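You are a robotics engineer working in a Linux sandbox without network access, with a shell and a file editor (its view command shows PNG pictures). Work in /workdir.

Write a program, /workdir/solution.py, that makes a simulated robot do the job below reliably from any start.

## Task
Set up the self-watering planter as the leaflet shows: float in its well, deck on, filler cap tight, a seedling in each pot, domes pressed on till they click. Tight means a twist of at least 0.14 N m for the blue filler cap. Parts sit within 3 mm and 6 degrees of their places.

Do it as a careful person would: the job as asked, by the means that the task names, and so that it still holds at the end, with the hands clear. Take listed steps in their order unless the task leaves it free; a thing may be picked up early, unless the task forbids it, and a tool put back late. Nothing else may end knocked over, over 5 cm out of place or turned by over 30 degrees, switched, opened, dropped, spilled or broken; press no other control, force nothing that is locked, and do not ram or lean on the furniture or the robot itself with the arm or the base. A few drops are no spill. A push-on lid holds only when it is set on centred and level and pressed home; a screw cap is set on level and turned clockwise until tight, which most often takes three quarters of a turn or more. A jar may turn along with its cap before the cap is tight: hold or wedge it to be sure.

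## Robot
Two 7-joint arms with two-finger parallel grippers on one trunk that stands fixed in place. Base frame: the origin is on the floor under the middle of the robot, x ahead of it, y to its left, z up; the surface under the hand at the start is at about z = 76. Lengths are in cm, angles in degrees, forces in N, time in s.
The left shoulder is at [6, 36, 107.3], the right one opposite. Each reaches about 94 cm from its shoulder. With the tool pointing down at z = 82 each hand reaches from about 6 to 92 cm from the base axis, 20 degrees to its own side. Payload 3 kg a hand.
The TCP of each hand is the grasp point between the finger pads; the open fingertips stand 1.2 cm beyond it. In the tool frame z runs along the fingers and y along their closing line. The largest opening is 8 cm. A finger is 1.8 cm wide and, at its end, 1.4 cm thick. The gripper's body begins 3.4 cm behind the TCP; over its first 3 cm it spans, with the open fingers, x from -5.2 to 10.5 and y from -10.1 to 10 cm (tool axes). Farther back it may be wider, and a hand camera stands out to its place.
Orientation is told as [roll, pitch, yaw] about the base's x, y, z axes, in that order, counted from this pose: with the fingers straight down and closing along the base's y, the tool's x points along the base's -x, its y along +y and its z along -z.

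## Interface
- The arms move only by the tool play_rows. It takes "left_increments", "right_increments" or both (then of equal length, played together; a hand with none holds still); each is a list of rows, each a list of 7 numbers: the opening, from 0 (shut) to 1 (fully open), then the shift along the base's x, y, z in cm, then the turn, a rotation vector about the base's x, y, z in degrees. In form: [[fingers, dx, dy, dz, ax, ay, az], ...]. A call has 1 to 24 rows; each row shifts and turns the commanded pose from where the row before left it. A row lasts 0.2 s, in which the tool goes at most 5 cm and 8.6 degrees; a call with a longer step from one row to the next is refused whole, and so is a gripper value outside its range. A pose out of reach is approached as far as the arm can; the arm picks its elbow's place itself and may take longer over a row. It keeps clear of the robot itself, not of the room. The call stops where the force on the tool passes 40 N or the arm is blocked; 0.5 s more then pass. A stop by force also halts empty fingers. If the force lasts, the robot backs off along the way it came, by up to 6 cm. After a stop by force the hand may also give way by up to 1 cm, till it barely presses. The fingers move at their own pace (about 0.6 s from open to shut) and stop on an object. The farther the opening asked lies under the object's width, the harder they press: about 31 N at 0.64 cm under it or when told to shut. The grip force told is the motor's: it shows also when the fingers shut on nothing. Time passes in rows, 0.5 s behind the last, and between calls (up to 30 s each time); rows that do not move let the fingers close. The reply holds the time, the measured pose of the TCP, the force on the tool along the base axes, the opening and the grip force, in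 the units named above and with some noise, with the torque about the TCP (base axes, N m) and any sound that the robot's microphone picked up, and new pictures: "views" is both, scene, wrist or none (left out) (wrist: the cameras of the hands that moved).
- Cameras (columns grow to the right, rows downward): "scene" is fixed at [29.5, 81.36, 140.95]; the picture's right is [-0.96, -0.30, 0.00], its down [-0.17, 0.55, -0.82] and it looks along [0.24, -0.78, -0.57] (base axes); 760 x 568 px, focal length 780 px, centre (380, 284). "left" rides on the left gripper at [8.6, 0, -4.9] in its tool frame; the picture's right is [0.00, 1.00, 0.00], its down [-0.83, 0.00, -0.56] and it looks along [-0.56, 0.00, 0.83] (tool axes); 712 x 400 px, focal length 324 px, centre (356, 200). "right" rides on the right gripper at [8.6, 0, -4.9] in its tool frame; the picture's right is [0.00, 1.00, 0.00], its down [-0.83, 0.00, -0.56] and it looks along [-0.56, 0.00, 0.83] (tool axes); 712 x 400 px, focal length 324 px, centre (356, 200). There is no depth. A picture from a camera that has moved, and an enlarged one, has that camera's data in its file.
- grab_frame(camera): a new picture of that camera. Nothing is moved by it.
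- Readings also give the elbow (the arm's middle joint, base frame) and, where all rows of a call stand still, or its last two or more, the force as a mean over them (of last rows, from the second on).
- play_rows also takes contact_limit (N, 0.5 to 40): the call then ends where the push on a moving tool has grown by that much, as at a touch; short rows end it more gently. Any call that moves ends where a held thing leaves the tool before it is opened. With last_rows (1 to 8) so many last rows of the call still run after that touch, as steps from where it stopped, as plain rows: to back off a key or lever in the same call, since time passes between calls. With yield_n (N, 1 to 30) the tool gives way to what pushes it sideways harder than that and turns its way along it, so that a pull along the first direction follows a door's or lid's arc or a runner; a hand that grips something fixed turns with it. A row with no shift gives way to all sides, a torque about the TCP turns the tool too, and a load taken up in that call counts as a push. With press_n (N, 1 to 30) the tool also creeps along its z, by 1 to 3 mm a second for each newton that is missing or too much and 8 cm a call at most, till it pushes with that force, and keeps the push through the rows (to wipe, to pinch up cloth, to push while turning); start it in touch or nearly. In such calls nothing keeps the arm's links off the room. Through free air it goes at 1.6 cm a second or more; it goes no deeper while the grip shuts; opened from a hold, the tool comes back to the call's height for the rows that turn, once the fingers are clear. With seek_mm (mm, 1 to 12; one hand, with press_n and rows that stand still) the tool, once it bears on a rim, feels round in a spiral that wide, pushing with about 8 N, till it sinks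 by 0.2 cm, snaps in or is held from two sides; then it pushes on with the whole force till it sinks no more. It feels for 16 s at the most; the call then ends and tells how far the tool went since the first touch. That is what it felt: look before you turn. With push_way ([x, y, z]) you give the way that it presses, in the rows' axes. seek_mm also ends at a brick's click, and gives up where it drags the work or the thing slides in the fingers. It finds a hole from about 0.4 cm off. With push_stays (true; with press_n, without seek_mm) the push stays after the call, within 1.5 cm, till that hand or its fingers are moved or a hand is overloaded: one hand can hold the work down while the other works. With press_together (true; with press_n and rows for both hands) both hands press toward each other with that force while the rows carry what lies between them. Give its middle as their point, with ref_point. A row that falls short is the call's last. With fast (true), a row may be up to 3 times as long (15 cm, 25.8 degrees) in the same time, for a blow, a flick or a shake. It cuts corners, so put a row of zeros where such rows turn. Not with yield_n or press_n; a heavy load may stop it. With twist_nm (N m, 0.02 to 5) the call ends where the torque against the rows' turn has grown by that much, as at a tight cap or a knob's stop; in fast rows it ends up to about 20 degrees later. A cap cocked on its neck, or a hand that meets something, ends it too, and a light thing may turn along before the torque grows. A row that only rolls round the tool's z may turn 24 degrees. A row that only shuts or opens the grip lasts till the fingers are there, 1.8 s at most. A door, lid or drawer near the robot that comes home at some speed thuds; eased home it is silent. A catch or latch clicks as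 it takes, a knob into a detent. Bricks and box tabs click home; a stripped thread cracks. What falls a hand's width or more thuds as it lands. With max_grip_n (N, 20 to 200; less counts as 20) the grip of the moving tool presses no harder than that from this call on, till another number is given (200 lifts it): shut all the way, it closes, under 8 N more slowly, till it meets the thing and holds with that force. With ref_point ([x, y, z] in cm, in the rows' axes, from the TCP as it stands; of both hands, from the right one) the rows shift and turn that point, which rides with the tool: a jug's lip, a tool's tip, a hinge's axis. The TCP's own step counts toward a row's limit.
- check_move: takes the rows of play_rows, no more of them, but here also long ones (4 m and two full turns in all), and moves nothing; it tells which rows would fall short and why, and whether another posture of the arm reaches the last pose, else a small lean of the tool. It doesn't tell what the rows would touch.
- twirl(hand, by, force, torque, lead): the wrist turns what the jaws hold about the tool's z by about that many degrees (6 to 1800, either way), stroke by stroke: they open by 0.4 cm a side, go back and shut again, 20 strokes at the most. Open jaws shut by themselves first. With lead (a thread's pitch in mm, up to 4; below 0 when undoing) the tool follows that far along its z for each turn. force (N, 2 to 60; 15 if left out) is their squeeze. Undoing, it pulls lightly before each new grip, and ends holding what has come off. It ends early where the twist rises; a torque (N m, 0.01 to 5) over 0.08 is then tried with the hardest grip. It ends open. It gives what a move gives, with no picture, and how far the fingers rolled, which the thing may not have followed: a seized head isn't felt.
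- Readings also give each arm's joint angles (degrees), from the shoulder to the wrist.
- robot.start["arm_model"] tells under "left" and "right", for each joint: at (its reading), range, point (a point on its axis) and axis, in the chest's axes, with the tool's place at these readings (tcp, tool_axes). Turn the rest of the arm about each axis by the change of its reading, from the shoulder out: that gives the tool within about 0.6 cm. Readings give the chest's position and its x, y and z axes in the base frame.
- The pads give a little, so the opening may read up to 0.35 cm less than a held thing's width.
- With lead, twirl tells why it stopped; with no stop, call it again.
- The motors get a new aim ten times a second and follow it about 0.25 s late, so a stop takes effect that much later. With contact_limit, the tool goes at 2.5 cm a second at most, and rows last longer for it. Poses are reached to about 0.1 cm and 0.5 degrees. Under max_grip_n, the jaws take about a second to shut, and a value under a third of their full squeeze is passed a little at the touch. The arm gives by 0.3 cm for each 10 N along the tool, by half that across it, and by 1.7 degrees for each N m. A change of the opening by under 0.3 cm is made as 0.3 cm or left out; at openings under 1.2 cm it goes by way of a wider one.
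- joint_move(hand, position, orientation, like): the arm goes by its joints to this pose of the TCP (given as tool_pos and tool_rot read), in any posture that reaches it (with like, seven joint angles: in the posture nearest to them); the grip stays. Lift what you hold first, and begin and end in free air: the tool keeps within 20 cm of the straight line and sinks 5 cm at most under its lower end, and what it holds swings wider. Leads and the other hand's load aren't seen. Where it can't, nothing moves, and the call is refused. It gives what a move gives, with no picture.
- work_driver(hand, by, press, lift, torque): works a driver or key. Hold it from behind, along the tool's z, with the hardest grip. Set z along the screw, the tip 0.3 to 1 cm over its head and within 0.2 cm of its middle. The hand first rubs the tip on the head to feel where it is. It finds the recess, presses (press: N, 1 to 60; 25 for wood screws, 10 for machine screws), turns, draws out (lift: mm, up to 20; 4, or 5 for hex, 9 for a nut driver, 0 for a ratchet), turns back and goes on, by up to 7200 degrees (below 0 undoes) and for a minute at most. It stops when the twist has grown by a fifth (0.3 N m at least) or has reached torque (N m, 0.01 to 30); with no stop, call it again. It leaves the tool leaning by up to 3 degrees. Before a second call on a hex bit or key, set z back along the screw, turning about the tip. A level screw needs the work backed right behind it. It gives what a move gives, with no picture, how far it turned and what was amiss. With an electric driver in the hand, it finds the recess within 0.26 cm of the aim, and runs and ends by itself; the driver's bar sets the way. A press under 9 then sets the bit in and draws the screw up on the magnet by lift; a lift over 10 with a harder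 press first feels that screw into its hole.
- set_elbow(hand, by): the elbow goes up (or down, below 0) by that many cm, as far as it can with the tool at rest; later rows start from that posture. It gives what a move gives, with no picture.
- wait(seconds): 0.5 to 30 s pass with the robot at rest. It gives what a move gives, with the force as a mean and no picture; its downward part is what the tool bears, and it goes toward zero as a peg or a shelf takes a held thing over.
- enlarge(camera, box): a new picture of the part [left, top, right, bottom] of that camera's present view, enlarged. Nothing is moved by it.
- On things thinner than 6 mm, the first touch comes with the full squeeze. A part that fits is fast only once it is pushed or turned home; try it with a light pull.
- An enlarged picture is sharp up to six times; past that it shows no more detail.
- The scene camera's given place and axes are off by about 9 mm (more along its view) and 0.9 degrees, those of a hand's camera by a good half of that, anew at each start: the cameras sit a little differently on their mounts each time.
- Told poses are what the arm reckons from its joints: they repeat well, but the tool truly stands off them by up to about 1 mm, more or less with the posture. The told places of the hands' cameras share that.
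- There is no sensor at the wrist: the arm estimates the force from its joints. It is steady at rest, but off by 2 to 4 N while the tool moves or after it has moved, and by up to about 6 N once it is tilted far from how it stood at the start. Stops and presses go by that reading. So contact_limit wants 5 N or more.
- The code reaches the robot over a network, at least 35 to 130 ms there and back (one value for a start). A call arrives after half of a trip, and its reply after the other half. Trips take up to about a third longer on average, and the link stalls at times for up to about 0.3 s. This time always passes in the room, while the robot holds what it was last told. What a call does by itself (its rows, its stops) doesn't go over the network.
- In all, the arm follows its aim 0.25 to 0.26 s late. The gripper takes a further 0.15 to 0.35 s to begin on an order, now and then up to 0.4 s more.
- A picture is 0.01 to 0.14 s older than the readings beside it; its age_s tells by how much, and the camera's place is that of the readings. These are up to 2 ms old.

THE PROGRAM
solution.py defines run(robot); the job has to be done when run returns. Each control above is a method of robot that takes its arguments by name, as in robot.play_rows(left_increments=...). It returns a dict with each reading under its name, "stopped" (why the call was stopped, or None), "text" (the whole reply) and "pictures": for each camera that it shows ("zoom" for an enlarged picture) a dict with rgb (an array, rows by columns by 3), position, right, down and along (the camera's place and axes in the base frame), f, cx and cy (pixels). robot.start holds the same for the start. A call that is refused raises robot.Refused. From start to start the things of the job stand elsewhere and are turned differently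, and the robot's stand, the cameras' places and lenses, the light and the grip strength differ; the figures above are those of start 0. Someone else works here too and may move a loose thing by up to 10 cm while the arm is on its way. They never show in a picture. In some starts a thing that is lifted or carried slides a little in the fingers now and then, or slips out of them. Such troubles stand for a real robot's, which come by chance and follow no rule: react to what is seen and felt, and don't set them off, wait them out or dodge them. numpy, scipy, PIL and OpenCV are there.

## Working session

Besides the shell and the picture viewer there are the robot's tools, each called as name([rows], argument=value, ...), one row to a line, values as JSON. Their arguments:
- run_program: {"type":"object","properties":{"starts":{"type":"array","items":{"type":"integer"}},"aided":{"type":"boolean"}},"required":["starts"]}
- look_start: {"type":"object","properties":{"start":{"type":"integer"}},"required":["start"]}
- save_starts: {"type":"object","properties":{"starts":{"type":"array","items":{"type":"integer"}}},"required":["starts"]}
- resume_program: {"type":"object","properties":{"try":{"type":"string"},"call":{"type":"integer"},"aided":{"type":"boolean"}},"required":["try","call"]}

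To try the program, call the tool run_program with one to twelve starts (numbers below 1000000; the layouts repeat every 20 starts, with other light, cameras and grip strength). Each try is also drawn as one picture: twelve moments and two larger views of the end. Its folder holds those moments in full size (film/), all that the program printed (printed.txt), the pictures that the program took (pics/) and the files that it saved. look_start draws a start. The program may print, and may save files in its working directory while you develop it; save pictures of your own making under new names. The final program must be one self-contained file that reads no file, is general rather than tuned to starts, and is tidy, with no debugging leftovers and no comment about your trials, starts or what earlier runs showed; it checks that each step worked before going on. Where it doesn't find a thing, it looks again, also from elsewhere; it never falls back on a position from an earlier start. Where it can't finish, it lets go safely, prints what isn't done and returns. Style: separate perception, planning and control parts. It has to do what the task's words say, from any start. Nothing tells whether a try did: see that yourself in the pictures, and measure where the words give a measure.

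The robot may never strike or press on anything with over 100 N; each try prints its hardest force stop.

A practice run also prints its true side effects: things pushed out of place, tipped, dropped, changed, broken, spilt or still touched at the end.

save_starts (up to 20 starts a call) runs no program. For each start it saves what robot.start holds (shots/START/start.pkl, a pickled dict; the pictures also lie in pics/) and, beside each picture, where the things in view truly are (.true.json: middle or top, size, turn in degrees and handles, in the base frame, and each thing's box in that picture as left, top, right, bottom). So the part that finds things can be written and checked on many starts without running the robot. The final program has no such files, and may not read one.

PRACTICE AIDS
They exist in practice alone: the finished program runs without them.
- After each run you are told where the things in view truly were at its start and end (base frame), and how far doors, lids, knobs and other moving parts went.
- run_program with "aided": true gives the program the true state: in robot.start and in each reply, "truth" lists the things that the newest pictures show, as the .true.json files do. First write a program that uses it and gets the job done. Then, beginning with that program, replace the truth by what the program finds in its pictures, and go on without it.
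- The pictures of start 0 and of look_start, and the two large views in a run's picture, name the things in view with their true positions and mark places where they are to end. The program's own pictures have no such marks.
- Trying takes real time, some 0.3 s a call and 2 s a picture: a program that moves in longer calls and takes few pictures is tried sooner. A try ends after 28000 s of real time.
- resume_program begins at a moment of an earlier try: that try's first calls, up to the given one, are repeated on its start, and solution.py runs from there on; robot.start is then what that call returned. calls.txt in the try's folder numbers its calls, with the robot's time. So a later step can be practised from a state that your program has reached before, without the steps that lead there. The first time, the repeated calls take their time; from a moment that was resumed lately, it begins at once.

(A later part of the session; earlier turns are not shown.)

```bash
cd /workdir && cat src/62_mover.py src/64_handler.py src/70_job.py
```

```text
# ======================================================================================================
# Control: getting about, and looking
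# ======================================================================================================

class Mover:
    """Moves one arm at a time along planned ways; the other waits at its home, off to the side."""

    def __init__(self, robot, planner):
        self.planner = planner
        self.arms = [Arm(robot, hand) for hand in HANDS]

    def travel(self, arm, goals, alone=True):
        """Takes the arm to the first of the goals to which there is a way, and returns that one's number."""
        if alone:
            self.park(self.other(arm))
            if not arm.load and arm.wound_up(80):
                self.park(arm)
        for number, goal in enumerate(goals[:6]):
            for way in self.planner.routes(arm, goal, max(arm.order, arm.opening))[:3]:
                if arm.can_follow(way):
                    arm.follow(way)
                    return number
        raise Trouble(f"the {arm.hand} arm finds no way")

    def park(self, arm):
        if arm.pose.off(arm.home)[0] > 2:
            self.travel(arm, [arm.home], alone=False)
            if not arm.load and arm.wound_up(35):
                arm.unwind()

    def back_off(self):
        """Gets the hands out from between things: straight up with a load, else back the way they point."""
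        for arm in self.arms:
            for distance in (0, 3, 6, 9):
                pose = arm.pose.shifted(distance * EZ) if arm.load else arm.pose.along(-distance)
                if np.isfinite(self.planner.judge(arm, [pose], arm.opening, carrying=True, caution=6)[0]):
                    break
            if distance and arm.can_follow([pose]):
                arm.follow([pose], 1.5)

    def other(self, arm):
        return self.arms[arm is self.arms[0]]

    def holds(self, thing):
        """The arm that holds the thing, if any does."""
        return next((arm for arm in self.arms if arm.load is thing), None)

    def nearest(self, point):
        return min(self.arms, key=lambda arm: norm(arm.pose.p - point))

    def arm_for(self, point):
        """The arm that holds something, or else the one on that side."""
        return max(self.arms, key=lambda arm: (arm.load is not None, SIDE[arm.hand] * point[1]))


class Scout:
    """Takes the pictures from which things are found."""

    # Each view: the point looked at, from the board's middle and to the hand's own side; yaw, lean and distance.
    SURVEY = [(2, 10, 0, 15, 42), (3, 12, 45, -10, 36), (3, 10, 0, -22, 36), (3, 8, -45, -5, 36),
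              (10, 27, -55, -5, 38), (8, 30, 0, -15, 34), (-8, 20, 0, -20, 34),
              (10, 17, -145, -22, 34)]

    def __init__(self, world, mover):
        self.world, self.mover = world, mover
        self.leads, self.doubted = [], None

    def high_view(self, arm, pose):
        """Goes, high over the table, to that pose or the nearest that the arm reaches, and takes a picture."""
        for _ in range(30):
            if arm.kinematics.reaches(pose):
                break
            out = (pose.p - arm.kinematics.points[0]) * [1, 1, 0]
            pose = pose.shifted(1.5 * unit(out) * np.sign(55 - norm(out)))
        if arm.can_follow([pose]):
            arm.follow([pose])
        return arm.look()

    def survey(self):
        """Finds everything, with both cameras from many sides."""
        world, arms, views, close_views = self.world, self.mover.arms, [], []
        for arm in arms:
            arm.follow([arm.home])
        for arm in arms:
            views.append(self.high_view(arm, Pose([45, 14 * SIDE[arm.hand], 112], TOOL_DOWN)))
            arm.camera.balance(views[-1])
            arm.follow([arm.home])
        board = Search(BOARD, views, Ground()).long_thing(np.array([65, 0]), 30)
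        for arm in arms:
            side = SIDE[arm.hand]
            for x, y, yaw, lean, distance in self.SURVEY:
                views.append(self.high_view(arm, arm.aimed(board.middle + [x, side * y, 0], side * yaw, lean, distance)))
                if y < 15:
                    close_views.append(arm.look(board.middle + [1, 0, 2] + circle(10, 0)[0]))
            arm.follow([arm.home])
        world.find_large(board, views, close_views)
        for shape in (POT, PLUG, CAP, FLOAT, DOME):
            doubtful = world.find_parts(shape, views, world.one(BOARD).middle, np.array([25, 50]))
            self.leads += doubtful * (shape in world.missing())
        for view in views:
            world.clutter.add(view, world.things)
        world.clutter.conclude(world.things)

    def views_of(self, point, count, distance):
        """Pictures of a place from different sides."""
        arm, views = self.mover.arm_for(point), []
        for _ in range(count):
            self.mover.travel(arm, self.mover.planner.viewpoints(arm, point, distance, views))
            views.append(arm.look())
        return views

    def forget(self, thing):
        """Notes that a thing has to be looked for anew, first near where it was."""
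        if thing.shape.round:
            self.world.things.remove(thing)
            self.world.fitted = [other for other in self.world.fitted if other is not thing]
            self.leads.insert(0, thing.middle * [1, 1, 0] + (TABLE_Z + 3) * EZ)
        else:
            self.doubted = thing

    def find_missing(self):
        """Looks for what was lost: where it was last, and then all over the place of work."""
        world = self.world
        if self.doubted:
            world.find_again(self.doubted, self.views_of(self.doubted.middle, 4, 38))
            self.doubted = None
        places = self.leads + list(world.one(BOARD).middle + grid((-14, 6), (-36, -12, 12, 36), (2,)))
        self.leads = []
        for place in sorted(places, key=lambda place: norm(place - places[0])):
            if not world.missing():
                return
            views = self.views_of(place, 3, 32)
            if world.one(TROUGH).distance(place) < 6:
                world.refit_planter(views)
            for shape in world.missing():
                world.find_seated(shape, views)
            for shape in world.missing():
                world.find_parts(shape, views, place, 16)
        if world.missing():
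            raise Trouble(f"a {world.missing()[0].name} is not to be found")


# ======================================================================================================
# Control: taking a part up and setting it down
# ======================================================================================================

class Handler:
    """Grasps and places under the eye of the hand's camera, and by feel over the last centimetres."""

    HOVER, APPROACH = 5.0, 9.0

    def __init__(self, world, mover):
        self.world, self.mover, self.planner = world, mover, mover.planner

    @staticmethod
    def close_look(arm, thing, margin=1.0):
        return arm.look(thing.pose.to_world(grid(*zip(thing.shape.low - margin, thing.shape.high + margin))))

    def reach_for(self, arm, thing, grip, opening, alone=True):
        """Brings the open fingers around the thing, looking on the way."""
        planned, views = thing.pose @ grip, []
        try:
            arm.order = opening
            self.mover.travel(arm, [planned.along(-self.APPROACH)], alone)
        except Trouble:
            self.planner.shun(arm, planned)
            raise
        for gone in self.world.gone(arm.look(), thing):
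            raise Lost(gone, f"a {gone.name} is no longer where it was seen")
        for back, then in ((self.APPROACH, 3.5), (3.5, 0.0)):
            views.append(self.close_look(arm, thing))
            before = thing.pose
            self.world.refit(thing, views[-1:])
            if len(views) > 1 and thing.pose.off(before)[0] < 0.6:
                self.world.refit(thing, views)
            tool = thing.pose @ grip
            if np.any(np.greater(tool.off(planned), (0.6, 6))):
                if tool.off(planned)[0] > 2 or np.isinf(self.planner.judge(arm, [tool], opening)[0]):
                    raise Trouble(f"the {thing.name} lies otherwise than planned for")
            arm.follow([tool.along(-back)], 2.0)
            if arm.feel((tool.along(-then - 0.6), 0.5), (tool.along(-then), 0.2), limit=8)["stopped"]:
                self.planner.shun(arm, tool)
                raise Lost(thing, f"the hand touched something on its way to the {thing.name}")
        arm.settle(tool)

    def take(self, plan):
        arm, thing, grips = plan.arm, plan.thing, plan.grips
        self.reach_for(arm, thing, plan.grip, grips.opening)
        arm.open_to(0)
        if not -0.5 < arm.opening - grips.width < 0.35:
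            self.planner.shun(arm, arm.pose)
            arm.open_to(grips.opening)
            raise Lost(thing, f"the fingers did not shut on the {thing.name} as they should")
        if thing.shape is DECK and not self.world.of(STAND):
            self.world.things.append(Thing(STAND, thing.pose))
        arm.load, arm.grips, arm.hold = thing, grips, arm.pose.inverse() @ thing.pose
        arm.follow([arm.pose.shifted(3.5 * EZ)], 1.2)

    def hover(self, arm, seat, goals):
        """Brings the load over its seat and measures both; returns the tool pose in which it will sit."""
        load, world = arm.load, self.world
        for _ in range(4):
            lift = (seat.entry + self.HOVER) * seat.up
            ends = self.planner.endings(arm, goals or [seat.pose])
            if not ends:
                raise Trouble(f"the {load.name} can't be set down the way it is held")
            end = ends[self.mover.travel(arm, [(end @ arm.hold.inverse()).shifted(lift) for end in ends])]
            offset = seat.base.pose.inverse() @ end
            close = arm.look(np.vstack([load.skin, end.to_world(load.shape.skin * [1.3, 1.3, 1])]))
            held = Search(load.shape, [close], None).held(load.pose, arm.pose)
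            if held.match > 0.35:
                load.move_to(held.pose)
                arm.hold = arm.pose.inverse() @ load.pose
            if seat.base in world.fitted:
                world.refit_planter([arm.look()])
                world.refit_base(seat.base, close)
            tool = seat.base.pose @ offset @ arm.hold.inverse()
            if np.all(np.less(tool.shifted(lift).off(arm.pose), (0.5, 3))):
                return tool
        raise Trouble(f"the {load.name} does not come to rest over its place")

    def lower(self, arm, seat, tool):
        """Lets the load down; returns how far it stays above its seat."""
        def left():
            return (arm.pose.p - tool.p) @ seat.up

        arm.settle(tool.shifted((seat.entry + 0.5) * seat.up))
        arm.feel((tool.shifted(max(seat.entry - 0.4, 0) * seat.up), 0.1), (tool.shifted(0.02 * seat.up), 0.18))
        if left() > 0.3 and seat.shape in (FLOAT, DECK, CAP) and seat.base in self.world.fitted:
            arm.press(8, seek_mm=3, push_way=list(map(float, -seat.up)))
        return left()

    def let_go(self, arm):
        arm.load = None
        arm.open_to(arm.grips.release)
        arm.follow([arm.pose.along(-2), arm.pose.along(-7)], 2.0)

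    def put(self, arm, seat, goals=None):
        """Sets the load into its seat, lets go and backs off."""
        for _ in range(3):
            tool = self.hover(arm, seat, goals)
            if self.lower(arm, seat, tool) < (0.6 if seat.shape in (POT, PLUG) or goals else 0.3):
                return self.let_go(arm)
            arm.follow([tool.shifted((seat.entry + self.HOVER) * seat.up)], 1.5)
        raise Trouble(f"the {seat.shape.name} does not go into its place")

    def check(self, arm, seat, thing):
        views = [arm.look()]
        self.world.refit_planter(views)
        if not self.world.seen_in(seat, thing, views):
            raise Lost(thing, f"the {thing.name} does not sit as it should")

    def touch(self, arm, spot, ignore, yaws, leans):
        """Brings the shut fingertips down on that spot till they touch it."""
        tools = [spot @ Pose(R=tool_rotation(yaw, lean)).along(-1.2) for yaw in yaws for lean in leans]
        costs = self.planner.stances(arm, tools, 0, ignore) + [tool.off(arm.pose)[1] / 60 for tool in tools]
        tools = [tools[i] for i in np.argsort(costs)]
        arm.order = 0
        tool = tools[self.mover.travel(arm, [tool.shifted(3 * spot.axis) for tool in tools])]
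        arm.settle(tool.shifted(0.8 * spot.axis))
        if not arm.feel((tool.shifted(-0.7 * spot.axis), 0.12))["stopped"]:
            raise Lost(ignore[0], f"the {ignore[0].name} was not felt where it was seen")

    def set_down(self, arm):
        """Gets rid of the load on a free spot, or else right under the hand."""
        thing = arm.load
        rests = self.planner.rests(thing) + self.planner.rests(thing, lying=True) if thing.shape.round else []
        if self.planner.endings(arm, rests):
            return self.put_aside(arm, rests)
        arm.feel((arm.pose.shifted((TABLE_Z - thing.skin[:, 2].min()) * EZ), 0.2))
        self.let_go(arm)
        raise Lost(thing, f"the {thing.name} had to be set down where it was")

    def put_aside(self, arm, goals):
        """Sets the load down in one of those poses on the table or the board, and sees how it stays."""
        thing = arm.load
        self.put(arm, Seat(thing.shape, Thing(BOARD, Pose()), Pose(), entry=0.2), goals)
        if thing.shape.round and thing.pose.tilt < 45:
            thing.move_to(Pose(self.world.ground().rest(thing.shape, np.eye(3), thing.pose.p[None, :2])[0]))
        self.world.refit(thing, [self.close_look(arm, thing, 2.0)])


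# ======================================================================================================
# The job
# ======================================================================================================

class Job:
    """The leaflet's steps in their order, each checked, and tried anew where it went wrong."""

    TRIES, DETOUR = 10, 6.0
    TORQUE, PITCH_MM = 0.25, 3

    def __init__(self, robot):
        self.world = World()
        self.planner = Planner(self.world)
        self.mover = Mover(robot, self.planner)
        self.scout = Scout(self.world, self.mover)
        self.handler = Handler(self.world, self.mover)
        self.clicked = set()

    def steps(self):
        yield "find the parts", self.scout.survey
        yield "stand the trough firmly", self.steady_trough
        yield "put the float in its well", partial(self.fit, FLOAT)
        yield "put the deck on", partial(self.fit, DECK)
        yield "screw the filler cap tight", self.screw_cap
        for shape, number in itertools.product((POT, PLUG), range(3)):
            yield f"put {shape.name} {number + 1} in", partial(self.fit, shape, number)
        for number in range(3):
            yield f"press dome {number + 1} on", partial(self.click_dome, number)

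    def run(self):
        steps = list(self.steps())
        while steps and self.attempt(*steps[0]):
            steps.pop(0)
        for arm in self.mover.arms:
            self.attempt(f"clear the {arm.hand} hand", partial(self.clear, arm), looking=False)
        print("Not done: " + "; ".join(name for name, _ in steps) + "." if steps else "The planter is set up.")

    def attempt(self, name, action, looking=True):
        """Tries a step till it works; before a new try the hands back off, and what was lost is looked for."""
        for tries in range(self.TRIES):
            try:
                if tries:
                    self.mover.back_off()
                if looking and self.world.things:
                    self.scout.find_missing()
                action()
                return True
            except Trouble as trouble:
                print(f"To {name}: {trouble}.")
                if isinstance(trouble, Lost):
                    self.scout.forget(trouble.thing)
        return False

    def clear(self, arm):
        if arm.load:
            self.handler.set_down(arm)
        self.mover.park(arm)

    def best_transfer(self, things, goals_of):
        plans = [plan for thing in things for goals in [goals_of(thing)]
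                 for arm in self.mover.arms for plan in self.planner.transfers(arm, thing, goals)]
        return min(plans, key=lambda plan: plan.cost, default=None)

    def take_for(self, seat):
        """Takes up a part for that seat; one that lies badly for it is first stood or laid on a free spot."""
        for arm in self.mover.arms:
            if arm.load and arm.load.shape is seat.shape and self.planner.endings(arm, [seat.pose]):
                return arm
            if arm.load:
                self.handler.set_down(arm)
        for _ in range(4):
            things = self.world.loose(seat.shape)
            things = [thing for thing in things if self.world.is_on_planter(thing)] or things
            direct, aside = self.best_transfer(things, lambda thing: [seat.pose]), None
            if seat.shape.round and (not direct or direct.thing.pose.tilt > 45):
                aside = self.best_transfer(things, self.planner.rests)
            if direct and not (aside and aside.cost + self.DETOUR < direct.cost):
                self.handler.take(direct)
                return direct.arm
            if seat.shape.round:
                aside = aside or self.best_transfer(things, partial(self.planner.rests, lying=True))
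            if not aside:
                break
            self.handler.take(aside)
            self.handler.put_aside(aside.arm, [aside.goal])
        raise Trouble(f"no {seat.shape.name} can be grasped")

    def fit(self, shape, number=0):
        """Brings a part into its seat, unless one sits there already, and returns it."""
        world, seat = self.world, self.world.seats(shape)[number]
        for thing in world.of(shape):
            if seat.holds(thing) and not self.mover.holds(thing):
                world.admit(thing, seat, seat.depth(thing))
                return thing
        arm = self.take_for(seat)
        thing = arm.load
        self.handler.put(arm, seat)
        self.handler.check(arm, seat, thing)
        return thing

    def steady_trough(self):
        """Sets the trough wholly onto the board where it would rock under a push."""
        trough = self.world.one(TROUGH)
        if self.mover.holds(trough) or not self.world.stands_firm(trough):
            goals = self.planner.firm_places(trough)[:60:10]
            plans = (self.best_transfer([trough], lambda _: [goal]) for goal in goals)
            plan = None if self.mover.holds(trough) else next(filter(None, plans), None)
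            if plan:
                self.handler.take(plan)
            if self.mover.holds(trough):
                self.handler.put_aside(self.mover.holds(trough), [plan.goal] if plan else goals)
        self.world.level = trough.pose.p[2]

    def screw_cap(self):
        """Sets the cap on and turns it till it is tight, while the other hand holds the planter down."""
        cap, seat = self.fit(CAP), self.world.seats(CAP)[0]
        arm = self.mover.arm_for(cap.middle - seat.base.middle)
        helper = self.mover.other(arm)
        spot = seat.base.pose @ Pose([0.7 - DECK.HALF[0], 0, DECK.THICKNESS])
        self.handler.touch(helper, spot, [seat.base, self.world.one(TROUGH)], span(30, 15), (0, 10, 20))
        helper.press(10, push_way=[0, 0, -1], push_stays=True)
        grips = [Pose([0, 0, 1.35], tool_rotation(yaw)) for yaw in range(0, 360, 15)]
        costs = self.planner.stances(arm, [cap.pose @ grip for grip in grips], GRIPS[CAP].opening)
        self.handler.reach_for(arm, cap, grips[np.argmin(costs)], GRIPS[CAP].opening, alone=False)
        tight = any(arm.twirl(360, self.TORQUE, self.PITCH_MM) for _ in range(5))
        arm.follow([arm.pose.along(-7)], 2.0)
        helper.follow([helper.pose.along(-7)], 2.0)
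        self.handler.check(arm, seat, cap)
        if not tight or seat.depth(cap) < seat.travel / 2:
            raise Trouble("the cap did not go down tight")

    def click_dome(self, number):
        """Sets a dome on, and presses on its knob, harder and harder, till it clicks."""
        dome, seat = self.fit(DOME, number), self.world.seats(DOME)[number]
        arm = self.mover.nearest(dome.middle)
        if number not in self.clicked:
            snaps = arm.snaps
            self.handler.touch(arm, dome.pose.along(DOME.height), [dome], range(0, 360, 15), (0,))
            for force in (10, 15, 20, 25, 30):
                if arm.snaps == snaps:
                    arm.press(force)
            if arm.snaps == snaps:
                raise Lost(dome, "no click was heard")
            self.clicked.add(number)
            arm.follow([arm.pose.along(-4)], 2.0)


def run(robot):
    Job(robot).run()
```

```bash
cd /workdir && cat dev/hook.py; cat dev/brief.sh; cat dev/replay.py; ls dev; dev/brief.sh 019_start2 019_start4 019_start17 019_start14
```

```text
# ---------------- development hooks (not part of the final program) ----------------
import pickle, time, traceback
np.set_printoptions(precision=2, suppress=True, linewidth=200)
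_LOG, _T = [], {'truth': [], 't': 0}
_NAMES = {'white planter trough': TROUGH, 'cork float': FLOAT, 'green planter deck': DECK, 'small clay pot': POT, 'basil seedling plug': PLUG, 'clear dome': DOME, 'blue filler cap': CAP}
_OUT = []
def say(*a):
    _OUT.append(' '.join(map(str, ('%5.0f' % _T['t'], len(_LOG), *a))))
    if _T.get('echo'): _print(_OUT[-1])
_print = print
def print(*a):
    say('!!', *a); _T.get('echo') or _print(len(_LOG), *a)
    k = str(a[0]).split(':')[0]; _T[k] = _T.get(k, 0) + 1
    if _T[k] > 3 or _T['t'] > 1900: raise RuntimeError('dev abort')
class Spy:
    def __init__(s, robot): s.robot, s.start, s.Refused = robot, robot.start, robot.Refused
    def __getattr__(s, name):
        def call(**k):
            t0, s0 = time.time(), _T['t']
            try: r = getattr(s.robot, name)(**k)
            except s.Refused as e:
                _LOG.append((name, k, str(e))); say('REFUSED', name, e); raise
            _LOG.append((name, k, {**r, 'pictures': {c: {**p, 'rgb': cv2.imencode('.png', np.asarray(p['rgb']))[1]} for c, p in (r.get('pictures') or {}).items()}}))
            if r.get('truth'): _T['truth'] = r['truth']
            _T['t'] = r.get('time_s', _T['t']); _T.setdefault('wall', []).append((name, time.time() - t0, _T['t'] - s0, len(k.get('left_increments') or k.get('right_increments') or [])))
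            extra = [l for l in r['text'].split('\n') if l.strip() and not l.startswith(('left_', 'right_', 'chest', 'time_s', 'stops so far')) and 'joints allow' not in l]
            if name not in ('grab_frame', 'enlarge') and extra and 'every row is in reach' not in r['text']:
                h = k.get('hand') or ('left' if 'left_increments' in k else 'right')
                say('  ', name, {a: b for a, b in k.items() if 'incr' not in a}, ' / '.join(extra).replace("; the commanded pose now lies on the row's line, as far along as the tool got", '')[:330], r.get(h + '_tool_pos'), r.get(h + '_contact_force'))
            return r
        return call
def terr(t):
    c = [q for q in _T['truth'] if _NAMES.get(q['name']) is t.shape]
    if not c: return ''
    q = min(c, key=lambda q: norm(t.middle - q['centre']))
    return f" err{t.middle - q['centre']} tilt {t.pose.tilt:.1f}/{q['tilt']}" + ('' if t.shape.round else f" yaw{wrap(t.pose.yaw - q['yaw']):.1f}")
def after(cls, name, f):
    old = getattr(cls, name)
    def new(*a, **k):
        r = old(*a, **k); f(r, *a, **k); return r
    setattr(cls, name, new)
def before(cls, name, f):
    old = getattr(cls, name)
    def new(*a, **k):
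        f(*a, **k); return old(*a, **k)
    setattr(cls, name, new)
def tool_text(arm, t):
    c = arm.kinematics.coordinates(t.p, t.R); return f'{c[:3].round(1)} y{c[6]:.0f} l{c[3:5].round()}'
_F = []
after(Search, 'fitted', lambda r, *a: _F.append(r))
def best(shape):
    c = [t for t in _F if t.shape is shape]; _F[:] = [t for t in _F if t.shape is not shape]
    t = max(c, key=lambda t: t.score, default=None); return f's{t.score:.2f} m{t.match:.2f} n{len(c)}' if t else ''
before(World, 'refit', lambda *a: _F.clear())
before(World, 'refit_planter', lambda *a: _F.clear())
after(World, 'refit', lambda r, w, t, v: say('  refit', t.name, len(v), best(t.shape), t.middle, f't{t.pose.tilt:.0f}', terr(t)))
after(World, 'refit_planter', lambda r, w, v: say('  planter', [f'{f.match:.2f}' for f in _F], terr(w.one(TROUGH))) or _F.clear())
before(World, 'seen_in', lambda *a: _F.clear())
after(World, 'seen_in', lambda r, w, s, t, v: say('  seen_in', t.name, r, [(round(f.score, 2), round(f.match, 2), s.pose.to_local(f.pose.p).round(2).tolist(), round(angle_between(f.pose.axis, s.up).item(), 1)) for f in (max(_F[:len(_F) // 2], key=lambda f: f.match), max(_F[len(_F) // 2:], key=lambda f: f.match))]))
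after(World, 'refit_base', lambda r, w, t, a: say('  base', t.name, [f'{f.match:.2f}' for f in _F], t.middle, terr(t)))
after(World, 'find_again', lambda r, w, t, v: say('  found again', t.name, best(t.shape), t.middle, round(t.pose.yaw), terr(t)))
after(World, 'find_parts', lambda r, w, sh, v, c, h: say('  parts', sh.name, [(t.middle.round(1).tolist(), round(t.score, 2), round(t.pose.tilt)) for t in w.loose(sh)], 'doubt', len(r)))
after(World, 'find_large', lambda r, w, *a: say('  large', [(t.name, t.middle.round(1).tolist(), round(t.score, 2), round(t.pose.yaw), round(t.pose.tilt)) for t in w.things]))
after(Search, 'held', lambda r, s, pose, tool: say('  held', r.name, f'm{r.match:.2f}', 'slid', (r.middle - pose.to_world(r.shape.middle)) @ tool.R, turn_vector(r.pose.R @ pose.R.T) @ tool.R, terr(r)))
before(Handler, 'take', lambda s, p: say('take', p.arm.hand, p.thing.name, f'cost {p.cost:.1f}', tool_text(p.arm, p.thing.pose @ p.grip), '->', p.goal.p.round(1), f'tilt {p.thing.pose.tilt:.0f}>{p.goal.tilt:.0f}'))
after(Handler, 'lower', lambda r, s, arm, seat, tool: say('  lowered', f'left {r:.2f}', 'off', arm.pose.p - tool.p, 'F', arm.force, 'op', arm.opening, 'dq %.0f' % abs(arm.joints - arm.kinematics.solve(arm.pose.p[None], arm.pose.R[None])[0]).max()))
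before(Job, 'attempt', lambda s, name, *a, **k: say('==', name))
after(Arm, 'unwind', lambda r, a: say('  unwound', a.hand, a.joints.round()))
_run = run
def run(robot):
    t0 = time.time()
    try: _run(Spy(robot))
    except Exception as e: say(traceback.format_exc()); _print(e if 'dev abort' in str(e) else traceback.format_exc()[-600:])
    finally:
        if not _T.get('echo'):
            open('trace.txt', 'w').write('\n'.join(_OUT) + '\n'); pickle.dump((dict(robot.start), _LOG), open('log.pkl', 'wb')); pickle.dump(_T.get('wall'), open('wall.pkl', 'wb'))
        _print('calls', len(_LOG), 'pictures', sum(l[0] in ('grab_frame', 'enlarge') for l in _LOG), 'sim %.0f real %.0f cpu %.0f' % (_T['t'], time.time() - t0, time.process_time()))
#!/bin/bash
# brief trace: troubles, stops, plans
for r in "$@"; do echo "#### $r"; grep -E '!!|take |leant|REFUSED|Traceback|stopped in row|unwound|found again|parts |False|twirl|heard|fell|short' /workdir/runs/$r/trace.txt | grep -v "changed by as much" | sed -e "s/'push_way': \[[^]]*\]//" -e "s/{'hand': '[a-z]*', 'by': 360, 'force': 25, 'torque': 0.25, 'lead': 3}//" | cut -c1-${W:-170}; done
"replay.py RUN [own] [calls...] : runs the program against a logged try; draws the last fit made after each given call"
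import sys,glob,os,pickle
os.environ['OMP_NUM_THREADS']='1';os.environ['OPENBLAS_NUM_THREADS']='1'
RUN=sorted(glob.glob(f'/workdir/runs/{sys.argv[1]}*'))[0];ARG=sys.argv[2:]
if 'own' in ARG: ARG.remove('own');exec(compile(open(RUN+'/solution.py').read(),'sol','exec'))
else:
    for _f in sorted(glob.glob('/workdir/src/[0-9]*.py'))+['/workdir/dev/hook.py']: exec(compile(open(_f).read(),_f,'exec'))
_s=open('/workdir/dev/lib.py').read();exec(_s[_s.index('def draw'):])
WANT=[int(a) for a in ARG if a.isdigit()];FITS={};STATE={}
class End(BaseException): pass
class Replay:
    class Refused(Exception): pass
    def __init__(s): s.start,s.log=pickle.load(open(RUN+'/log.pkl','rb'));s.i=0
    def __getattr__(s,name):
        def call(**k):
            if s.i>=len(s.log) or (WANT and s.i>=max(WANT)): raise End
            while s.log[s.i][0]!=name or (name=='play_rows' and set(k)!=set(s.log[s.i][1])):
                if name=='check_move': return dict(text='every row is in reach')
                if name=='play_rows' and s.log[s.i][0]!='check_move' and not (s.log[s.i][0]=='play_rows' and len(s.log[s.i][1])==1): _LOG.append(None) if 0 else 0;return s.last
                s.i+=1;_LOG.append(('skip',))
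                if s.i>=len(s.log): raise End
            r=s.log[s.i][2];s.i+=1
            if isinstance(r,str): raise s.Refused(r)
            if 'left_tool_pos' in r: s.last=r
            return {**r,'pictures':{c:{**p,'rgb':cv2.imdecode(p['rgb'],-1)} for c,p in r['pictures'].items()}}
        return call
def keep(r,s,*b):
    if len(_LOG) in WANT: FITS.setdefault((len(_LOG),s.shape.name,id(s.views[-1]),len(s.views)),[]).append((r,s.views,[Thing(o.shape,o.pose) for o in s.others]))
after(Search,'fitted',keep)
after(Job,'__init__',lambda r,s,*a:STATE.update(job=s))
_T['echo']=True
if 'quiet' in ARG: _print=lambda *a:None
try: _run(Spy(Replay()))
except End: pass
import builtins;print=builtins.print
def overlays():
    ims=[]
    for k,c in FITS.items():
        t,vs,oth=max(c,key=lambda c:c[0].score)
        if len(vs)==1 or 'all' in ARG:
            for v in vs[-2:]:
                im=draw(v,[t],oth);cv2.putText(im,f'{k[0]} {k[1]} s{t.score:.2f} m{t.match:.2f} t{t.pose.tilt:.0f}',(4,16),0,.55,(255,255,0),2);ims.append(im)
    return ims
if WANT and sys.argv[0].endswith('replay.py'): save(overlays(),2,1 if len(FITS)<7 else .8)
X8.pkl
X8b.pkl
big0.pkl
big1.pkl
big10.pkl
big11.pkl
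big12.pkl
big13.pkl
big14.pkl
big15.pkl
big16.pkl
big17.pkl
big18.pkl
big19.pkl
big2.pkl
big3.pkl
big4.pkl
big5.pkl
big6.pkl
big7.pkl
big8.pkl
big9.pkl
brief.sh
cal0.py
close.pkl
col.pkl
collect.py
e1.py
e2.py
e3.py
e4.py
e5.py
e6.py
e7.py
e8.py
e9.py
hook.py
lib.py
m1.py
m2.py
m3.py
meas.py
mkworld.py
replay.py
small0.pkl
small1.pkl
small10.pkl
small11.pkl
small12.pkl
small13.pkl
small14.pkl
small15.pkl
small16.pkl
small17.pkl
small18.pkl
small19.pkl
small2.pkl
small3.pkl
small4.pkl
small5.pkl
small6.pkl
small7.pkl
small8.pkl
small9.pkl
sub.py
survey_only.py
t1.py
t10.py
t11.py
t12.py
t13.py
t14.py
t15.py
t16.py
t17.py
t18.py
t19.py
t2.py
t20.py
t21.py
t3.py
t4.py
t5.py
t6.py
t7.py
t8.py
t9.py
w1.pkl
w10.pkl
w11.pkl
w12.pkl
w16.pkl
w9.pkl
x0.py
#### 019_start2
   85 72   parts pot [([78.7, 26.2, 79.0], 0.85, 0), ([69.0, 32.7, 77.9], 0.8, 79), ([58.3, 29.3, 78.0], 0.78, 79)] doubt 0
   85 72   parts seedling [([78.7, 19.1, 80.3], 0.8, 0), ([71.8, 17.7, 80.3], 0.78, 0), ([63.3, 21.4, 80.4], 0.78, 0)] doubt 0
   85 72   parts filler cap [([69.1, -16.9, 77.8], 0.75, 0)] doubt 0
   85 72   parts float [([72.1, -26.1, 79.8], 0.77, 0)] doubt 0
   85 72   parts dome [([87.1, -7.6, 78.4], 0.84, 0), ([84.1, -19.1, 78.3], 0.84, 0), ([61.8, -24.1, 79.5], 0.82, 0)] doubt 0
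   85 72 take right float cost 3.6 [ 72.  -26.1  82.5] y-60 l[-9. -5.] -> [ 66.2 -10.3  77.9] tilt 0>0
  143 97 take right deck cost 9.7 [77.2 -0.7 79.6] y-0 l[-0. -0.] -> [66.3  0.  82.4] tilt 0>0
  174 122 take right filler cap cost 8.1 [ 69.1 -17.   78.8] y90 l[20.  0.] -> [ 66.2 -10.4  83.9] tilt 0>0
  221 151   unwound right [ -8. -39. -11. 153.  -8.  66. -14.]
  277 171    twirl  fingers rolled: 360.0 / strokes: 4 [66.08, -10.31, 84.91] [-0.3, -0.5, -0.1]
  316 172    twirl  fingers rolled: 323.0 / strokes: 5 / stopped: the twist at the wrist rose to the torque asked for [66.07, -10.38, 84.71] [1.0, 0.1, -1.4]
  321 176 take left pot cost 5.0 [78.7 26.2 81.5] y-0 l[0. 0.] -> [66.3  8.8 79.9] tilt 0>0
  361 204 take left pot cost 12.0 [69.1 34.4 78.5] y88 l[-29.   1.] -> [47.6 24.6 76.5] tilt 79>16
  402 229 take left pot cost 3.0 [47.7 24.6 80.5] y-0 l[0. 0.] -> [66.3  2.5 79.9] tilt 0>0
  440 255 take left pot cost 13.0 [56.1 29.3 78.7] y0 l[ 0. -9.] -> [52.2 36.  76.5] tilt 79>16
  473 279 take left pot cost 3.5 [52.2 36.1 80.5] y0 l[-0.  0.] -> [66.3 -3.9 79.9] tilt 0>0
  510 305 take left seedling cost 4.4 [78.7 19.1 81.9] y-0 l[ 0. -0.] -> [66.2  8.9 80.3] tilt 0>0
  548 331 take left seedling cost 5.3 [71.8 17.7 82. ] y15 l[-0.  0.] -> [66.3  2.5 80.3] tilt 0>0
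  585 357 take left seedling cost 5.7 [63.3 21.4 82. ] y-15 l[0. 0.] -> [66.1 -3.9 80.3] tilt 0>0
  623 383 take right dome cost 4.9 [ 61.8 -24.1  79.8] y-45 l[0. 0.] -> [66.3  8.9 84. ] tilt 0>0
  635 386   unwound left [ -7. -39. -12. 153.  -8.  66. -13.]
  681 418    play_rows {'press_n': 20} heard: snap [66.25, 9.02, 89.71] [-3.2, -1.5, 20.9]
  684 420 take right dome cost 18.5 [ 84.1 -19.1  78.7] y-45 l[-14. -14.] -> [66.1  2.4 84. ] tilt 0>0
  735 454    play_rows {'press_n': 20} heard: snap [66.18, 2.55, 89.76] [-3.9, -3.3, 19.9]
  738 456 take right dome cost 28.5 [86.9 -7.7 78.6] y195 l[ 10. -39.] -> [66. -4. 84.] tilt 0>0
  753 466    play_rows {'contact_limit': 8} the right forearm leant on something, up to 42 N / hardest press of base, trunk or arm so far: 40 N / stopped in row 8 (right 
  753 466 !! To press dome 3 on: the right arm brushed against something.
  753 466 take right dome cost 28.9 [87.  -7.8 78.6] y195 l[ 10. -39.] -> [66. -4. 84.] tilt 0>0
  755 468    play_rows {} the right forearm leant on something, up to 5 N / hardest press of base, trunk or arm so far: 40 N [81.36, -9.34, 85.3] [2.1, 0.5, -1.8]
  763 475    play_rows {'contact_limit': 8} the right forearm leant on something, up to 37 N / hardest press of base, trunk or arm so far: 40 N [87.39, -7.91, 79.68] [0.3
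  763 475 !! To press dome 3 on: the right arm brushed against something.
  763 475 take right dome cost 28.9 [87.  -7.7 78.6] y195 l[ 10. -39.] -> [66. -4. 84.] tilt 0>0
  765 477    play_rows {} the right forearm leant on something, up to 36 N / hardest press of base, trunk or arm so far: 40 N [81.02, -9.06, 84.38] [2.6, -0.1, -2.0]
  774 485    play_rows {'contact_limit': 8} the right forearm leant on something, up to 31 N / hardest press of base, trunk or arm so far: 40 N [87.27, -7.98, 79.2] [0.5,
  774 485 !! To press dome 3 on: the right arm brushed against something.
  774 485 take right dome cost 28.9 [87.  -7.8 78.6] y195 l[ 10. -39.] -> [66. -4. 84.] tilt 0>0
  776 487    play_rows {} the right forearm leant on something, up to 28 N / hardest press of base, trunk or arm so far: 40 N [81.2, -9.08, 84.81] [2.0, 1.1, -1.3]
  786 495    play_rows {'contact_limit': 8} the right forearm leant on something, up to 21 N / hardest press of base, trunk or arm so far: 40 N [87.04, -7.89, 78.94] [1.0
  786 495 !! To press dome 3 on: the right arm brushed against something.
  786 495 Traceback (most recent call last):
Traceback (most recent call last):
#### 019_start4
   90 72   parts pot [([68.6, 26.3, 79.0], 0.86, 0), ([58.7, 34.4, 78.0], 0.82, 79), ([51.6, 33.7, 78.0], 0.81, 79)] doubt 0
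   90 72   parts seedling [([63.2, 16.7, 80.3], 0.84, 0), ([61.4, 25.0, 80.3], 0.81, 0), ([45.6, 23.5, 77.6], 0.58, 84)] doubt 0
   90 72   parts filler cap [([72.1, -20.1, 77.4], 0.84, 145)] doubt 0
   90 72   parts float [([62.5, -29.9, 79.8], 0.73, 0)] doubt 0
   90 72   parts dome [([75.7, -12.6, 78.3], 0.85, 0), ([49.6, -27.3, 78.9], 0.82, 18), ([75.9, -30.5, 78.3], 0.82, 0)] doubt 1
   90 72 take left trough cost 2.7 [49.1  0.8 82.4] y-90 l[0. 0.] -> [55.3  0.7 77. ] tilt 0>0
  145 96 take right float cost 11.1 [ 62.5 -29.2  82.5] y90 l[-20.   0.] -> [55.4 11.2 77.8] tilt 0>0
  152 99   unwound left [ -8. -39. -11. 152.  -8.  66. -14.]
  156 103 !! To put the float in its well: the float is no longer where it was seen.
  170 112   seen_in float False [(0.0, 0.0, [0.0, 0.0, 0.0], 0.0), (0.0, 0.0, [0.0, 0.0, 0.0], 0.0)]
  170 112   parts float [([62.6, -29.9, 79.8], 0.65, 0)] doubt 0
  170 112 take right float cost 11.1 [ 62.8 -29.2  82.5] y75 l[-19.   5.] -> [55.4 11.2 77.8] tilt 0>0
  174 116 !! To put the float in its well: the float lies otherwise than planned for.
  174 116 !! To put the float in its well: no float can be grasped.
  174 116 !! To put the float in its well: no float can be grasped.
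  174 116 Traceback (most recent call last):
Traceback (most recent call last):
#### 019_start17
   85 72   parts pot [([56.8, 28.5, 79.1], 0.86, 0), ([63.7, 26.3, 79.1], 0.85, 0), ([43.2, 30.8, 78.0], 0.81, 79)] doubt 0
   85 72   parts seedling [([56.5, 19.1, 80.4], 0.82, 0), ([63.7, 19.1, 80.4], 0.82, 0), ([50.5, 20.0, 80.4], 0.81, 0)] doubt 0
   85 72   parts filler cap [([59.3, -26.4, 77.8], 0.83, 0)] doubt 0
   85 72   parts float [([73.7, -2.6, 78.8], 0.76, 0)] doubt 1
   85 72   parts dome [([66.4, -32.4, 78.3], 0.81, 0), ([49.3, -26.1, 79.4], 0.81, 0), ([68.8, -21.1, 79.0], 0.68, 17)] doubt 0
   85 72 take right float cost 47.0 [73.3 -3.3 81.5] y60 l[ 26. -15.] -> [ 51.3 -10.3  77.9] tilt 0>0
  142 97 take right deck cost 8.1 [62.3 -0.7 79.6] y-0 l[ 0. -0.] -> [51.3  0.  82.4] tilt 0>0
  176 122 take right filler cap cost 8.3 [ 59.4 -26.4  78.7] y15 l[-3. 10.] -> [ 51.3 -10.3  83.9] tilt 0>0
  214 150    play_rows {'press_n': 8, 'seek_mm': 3, } the right tool went since the first touch: [-0.03, -0.21, -0.09] / stopped in row 6 (right hand): it sank and bears 
  233 162    play_rows {'press_n': 8, 'seek_mm': 3, } the right tool went since the first touch: [0.27, 0.09, -1.34] / stopped in row 6 (right hand): it sank and bears ag
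  238 166   seen_in filler cap False [(0.29, 0.22, [0.08, 0.03, -0.6], 0.0), (0.74, 0.7, [-0.07, 0.53, 0.22], 5.6)]
  238 166 !! To screw the filler cap tight: the filler cap does not sit as it should.
  244 168    play_rows {} the right wrist leant on something, up to 8 N [53.06, -19.4, 100.51] [2.1, 1.7, 0.9]
  244 168 !! To screw the filler cap tight: the right arm brushed against something.
  261 178   seen_in filler cap False [(0.3, 0.23, [0.05, 0.05, -0.3], 0.0), (0.41, 0.33, [0.3, 0.19, -0.34], 0.8)]
  261 178   parts filler cap [] doubt 0
  275 188   seen_in filler cap False [(0.26, 0.19, [0.0, -0.03, -0.61], 0.1), (0.49, 0.42, [-0.11, 0.22, -1.04], 4.1)]
  275 188   parts filler cap [] doubt 0
  296 200   unwound right [ -8. -39. -11. 153.  -8.  66. -14.]
  351 220    twirl  fingers rolled: 360.0 / strokes: 3 [51.37, -10.54, 85.18] [0.7, 2.5, -1.3]
  382 221    twirl  fingers rolled: 360.0 / strokes: 4 [51.63, -10.54, 85.29] [0.6, 1.6, 0.5]
  434 222    twirl  fingers rolled: 308.0 / strokes: 5 / stopped: the grip shut on nothing [51.16, -11.02, 87.32] [1.3, 1.5, 0.5]
  436 223    twirl  fingers rolled: 0.0 / strokes: 0 / stopped: the jaws are shut, and hold nothing [51.16, -11.02, 87.32] [1.3, 1.5, 0.5]
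  438 224    twirl  fingers rolled: 0.0 / strokes: 0 / stopped: the jaws are shut, and hold nothing [51.16, -11.02, 87.32] [1.4, 1.6, 0.6]
  442 227   seen_in filler cap False [(0.3, 0.23, [-0.07, -0.05, -0.3], 0.1), (0.58, 0.52, [-0.37, 0.06, -0.26], 15.8)]
  442 227 !! To screw the filler cap tight: the filler cap does not sit as it should.
  453 238   seen_in filler cap False [(0.35, 0.27, [-0.13, -0.01, -0.35], 0.3), (0.47, 0.39, [-0.37, 0.04, -0.63], 5.4)]
  453 238   parts filler cap [([51.6, -10.2, 84.7], 0.79, 150)] doubt 0
  453 238 take right filler cap cost 13.3 [ 51.6 -10.3  84.9] y89 l[40. -1.] -> [ 39.4 -11.9  77.6] tilt 150>90
  462 242 !! To screw the filler cap tight: the filler cap lies otherwise than planned for.
  462 242 Traceback (most recent call last):
Traceback (most recent call last):
#### 019_start14
   86 72   parts pot [([63.7, 21.2, 79.0], 0.84, 0), ([56.5, 21.3, 79.0], 0.83, 0), ([50.0, 28.7, 78.0], 0.81, 80)] doubt 0
   86 72   parts seedling [([63.7, 14.1, 80.3], 0.77, 0), ([51.7, 14.1, 80.3], 0.75, 0), ([41.0, 15.5, 77.6], 0.66, 83)] doubt 0
   86 72   parts filler cap [([56.6, -24.1, 77.8], 0.83, 0)] doubt 0
   86 72   parts float [([64.2, -24.4, 79.8], 0.79, 0)] doubt 0
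   86 72   parts dome [([46.6, -25.9, 79.4], 0.84, 0), ([71.6, -34.7, 78.3], 0.83, 0), ([56.5, -31.1, 79.4], 0.82, 0)] doubt 1
   86 72 take right trough cost 2.7 [42.3 -7.3 81.9] y119 l[ 0. -6.] -> [50.7 -5.7 77. ] tilt 6>0
  143 97 take left float cost 15.8 [ 64.1 -24.4  82.5] y-0 l[  0. -30.] -> [49.8  4.7 77.9] tilt 0>0
  186 124 take right deck cost 10.3 [62.3 -5.8 79.6] y-0 l[ 0. -0.] -> [50.6 -5.8 82.4] tilt 0>0
  200 128   unwound left [ -5. -39. -14. 152.  -9.  66. -12.]
  238 154 take right filler cap cost 10.6 [ 56.6 -24.1  78.8] y150 l[-0. -0.] -> [49.8  4.8 83.9] tilt 0>0
  282 179    play_rows {'press_n': 8, 'seek_mm': 3, } the right tool went since the first touch: [-0.1, -0.4, 0.0] / stopped in row 6 (right hand): it sank and bears agai
  334 203    twirl  fingers rolled: 360.0 / strokes: 3 [49.65, 4.47, 84.92] [-0.9, -1.1, 1.0]
  375 204    twirl  fingers rolled: 318.0 / strokes: 5 / stopped: the twist at the wrist rose to the torque asked for [49.69, 4.56, 84.64] [-0.5, -1.4, 1.3]
  379 207 take left pot cost 3.9 [56.5 21.3 81.5] y15 l[-0.  0.] -> [ 51.3 -14.7  79.9] tilt 0>0
  387 210   unwound right [ -8. -39. -11. 152.  -8.  66. -14.]
  425 236 take left pot cost 6.0 [63.7 21.2 81.5] y0 l[-0.  0.] -> [50.8 -8.3 79.9] tilt 0>0
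  463 261 take left pot cost 12.3 [50.3 30.2 78.5] y78 l[-30.   6.] -> [40.6 29.6 76.5] tilt 80>16
  502 286 take left pot cost 4.6 [40.3 29.9 80.5] y0 l[-0.  0.] -> [50.2 -1.9 79.9] tilt 0>0
  541 311 take right seedling cost 5.7 [63.7 14.1 82. ] y-0 l[0. 0.] -> [ 51.3 -14.7  80.3] tilt 0>0
  550 314   unwound left [ -5. -39. -14. 152. -10.  66. -12.]
  588 340 take left seedling cost 5.9 [51.7 14.1 82. ] y30 l[ 0. -0.] -> [50.8 -8.3 80.3] tilt 0>0
  630 368 take left seedling cost 14.6 [40.2 15.5 77.9] y2 l[  1. -13.] -> [53.1 17.6 77.3] tilt 83>12
  668 395 take right seedling cost 22.1 [49.8 15.7 79.7] y38 l[ -3. -20.] -> [50.3 -1.9 80.2] tilt 75>0
  684 405 !! To put seedling 3 in: the seedling lies otherwise than planned for.
  684 405 take left seedling cost 6.6 [50.8 16.2 79. ] y32 l[-9. 14.] -> [43.9 25.1 77.3] tilt 83>84
  723 432 take right seedling cost 21.5 [38.8 25.  78.1] y0 l[  0. -23.] -> [50.3 -1.9 80.2] tilt 83>0
  772 461 take right dome cost 3.7 [ 46.6 -25.9  79.7] y30 l[0. 0.] -> [ 51.3 -14.6  84. ] tilt 0>0
  784 468 !! To press dome 1 on: the dome lies otherwise than planned for.
  784 468 take right dome cost 10.2 [ 56.4 -31.   79.7] y105 l[-29.  -8.] -> [ 51.3 -14.6  84. ] tilt 0>0
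  839 502    play_rows {'press_n': 20} heard: snap [51.3, -14.53, 89.83] [-3.5, -1.6, 18.3]
  841 504 take right dome cost 27.2 [ 71.6 -34.8  78.2] y60 l[ 9. -5.] -> [50.8 -8.3 84. ] tilt 0>0
  847 506    play_rows {} stopped in row 22 (right hand): the force on the tool passed its limit at 40 N (the readings are from after the stop); the commanded pose is now
  847 506 !! To press dome 2 on: the right arm did not get where it should: stopped in row 22 (right hand): the force on the tool passed its limit at 40 N (the readings a
  847 506 take right dome cost 27.9 [ 71.6 -34.8  77.6] y-105 l[10. -3.] -> [50.8 -8.3 84. ] tilt 0>0
  909 542    play_rows {'press_n': 20} heard: snap [50.88, -8.21, 89.84] [-3.2, -2.8, 21.2]
  912 544 take right dome cost 29.8 [ 45.7 -25.4  79.6] y84 l[-26. -20.] -> [ 56.1 -30.7  79.4] tilt 131>89
  916 548 !! To press dome 3 on: the dome lies otherwise than planned for.
  916 548 take right dome cost 5.1 [ 46.6 -26.   79.7] y30 l[ 0. -0.] -> [50.2 -1.9 83.9] tilt 0>0
  969 582    play_rows {'press_n': 15} heard: snap [50.28, -1.71, 89.82] [-3.3, -3.5, 16.0]
  975 586 !! The planter is set up.
```

```bash
cd /workdir && ls runs/019_start2 runs/019_start2/film; grep -n "" runs/019_start4/trace.txt | sed -n 8,60p | cut -c1-260
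```

```text
runs/019_start2:
calls.txt
film
film.png
log.pkl
pics
printed.txt
solution.py
trace.txt
wall.pkl

runs/019_start2/film:
00_0s.png
01_24s.png
02_50s.png
03_105s.png
04_132s.png
05_164s.png
06_206s.png
07_316s.png
08_394s.png
09_544s.png
10_672s.png
11_786s.png
8:   90 72 == stand the trough firmly
9:   90 72 take left trough cost 2.7 [49.1  0.8 82.4] y-90 l[0. 0.] -> [55.3  0.7 77. ] tilt 0>0
10:  117 76   refit trough 1 s0.75 m0.80 n2 [52.37  0.77 79.96] t0  err[-0.03  0.07 -0.04] tilt 0.1/0 yaw-0.4
11:  122 79   refit trough 1 s0.72 m0.78 n2 [52.37  0.62 79.95] t0  err[-0.03 -0.08 -0.05] tilt 0.1/0 yaw-0.4
12:  122 79   refit trough 2 s0.79 m0.84 n2 [52.37  0.77 79.95] t0  err[-0.03  0.07 -0.05] tilt 0.1/0 yaw-0.4
13:  135 89   held trough m0.63 slid [0.   0.   0.03] [ 0.   -0.02  0.05]  err[-0.    0.   -0.01] tilt 0.3/0 yaw0.3
14:  142 93   lowered left 0.10 off [-0.03  0.06  0.1 ] F [ 0.3  0.9 -6.6] op 0.88 dq 20
15:  145 96   refit trough 1 s0.75 m0.81 n2 [55.29  0.81 79.97] t0  err[-0.01  0.11 -0.03] tilt 0.2/0 yaw0.1
16:  145 96 == put the float in its well
17:  145 96 take right float cost 11.1 [ 62.5 -29.2  82.5] y90 l[-20.   0.] -> [55.4 11.2 77.8] tilt 0>0
18:  152 99   unwound left [ -8. -39. -11. 152.  -8.  66. -14.]
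19:  156 103 !! To put the float in its well: the float is no longer where it was seen.
20:  170 112   seen_in float False [(0.0, 0.0, [0.0, 0.0, 0.0], 0.0), (0.0, 0.0, [0.0, 0.0, 0.0], 0.0)]
21:  170 112   parts float [([62.6, -29.9, 79.8], 0.65, 0)] doubt 0
22:  170 112 take right float cost 11.1 [ 62.8 -29.2  82.5] y75 l[-19.   5.] -> [55.4 11.2 77.8] tilt 0>0
23:  174 116   refit float 1 s0.49 m0.50 n9 [ 62.59 -29.92  79.66] t163  err[-0.01 -0.02 -0.24] tilt 163.3/0
24:  174 116 !! To put the float in its well: the float lies otherwise than planned for.
25:  174 116 !! To put the float in its well: no float can be grasped.
26:  174 116 !! To put the float in its well: no float can be grasped.
27:  174 116 Traceback (most recent call last):
28:  File "solution.py", line 1983, in attempt
29:    action()
30:    ~~~~~~^^
31:  File "solution.py", line 2032, in fit
32:    arm = self.take_for(seat)
33:  File "solution.py", line 2023, in take_for
34:    raise Trouble(f"no {seat.shape.name} can be grasped")
35:<run_path>.Trouble: no float can be grasped
36:
37:During handling of the above exception, another exception occurred:
38:
39:Traceback (most recent call last):
40:  File "solution.py", line 2160, in run
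41:    try: _run(Spy(robot))
42:         ~~~~^^^^^^^^^^^^
43:  File "solution.py", line 2086, in run
44:    Job(robot).run()
45:    ~~~~~~~~~~~~~~^^
46:  File "solution.py", line 1969, in run
47:    while steps and self.attempt(*steps[0]):
48:                    ~~~~~~~~~~~~^^^^^^^^^^^
49:  File "solution.py", line 2133, in new
50:    f(*a, **k); return old(*a, **k)
51:                       ~~~^^^^^^^^^
52:  File "solution.py", line 1986, in attempt
53:    print(f"To {name}: {trouble}.")
54:    ~~~~~^^^^^^^^^^^^^^^^^^^^^^^^^^
55:  File "solution.py", line 2102, in print
56:    if _T[k] > 3 or _T['t'] > 1900: raise RuntimeError('dev abort')
57:                                    ^^^^^^^^^^^^^^^^^^^^^^^^^^^^^^^
58:RuntimeError: dev abort
59:
```

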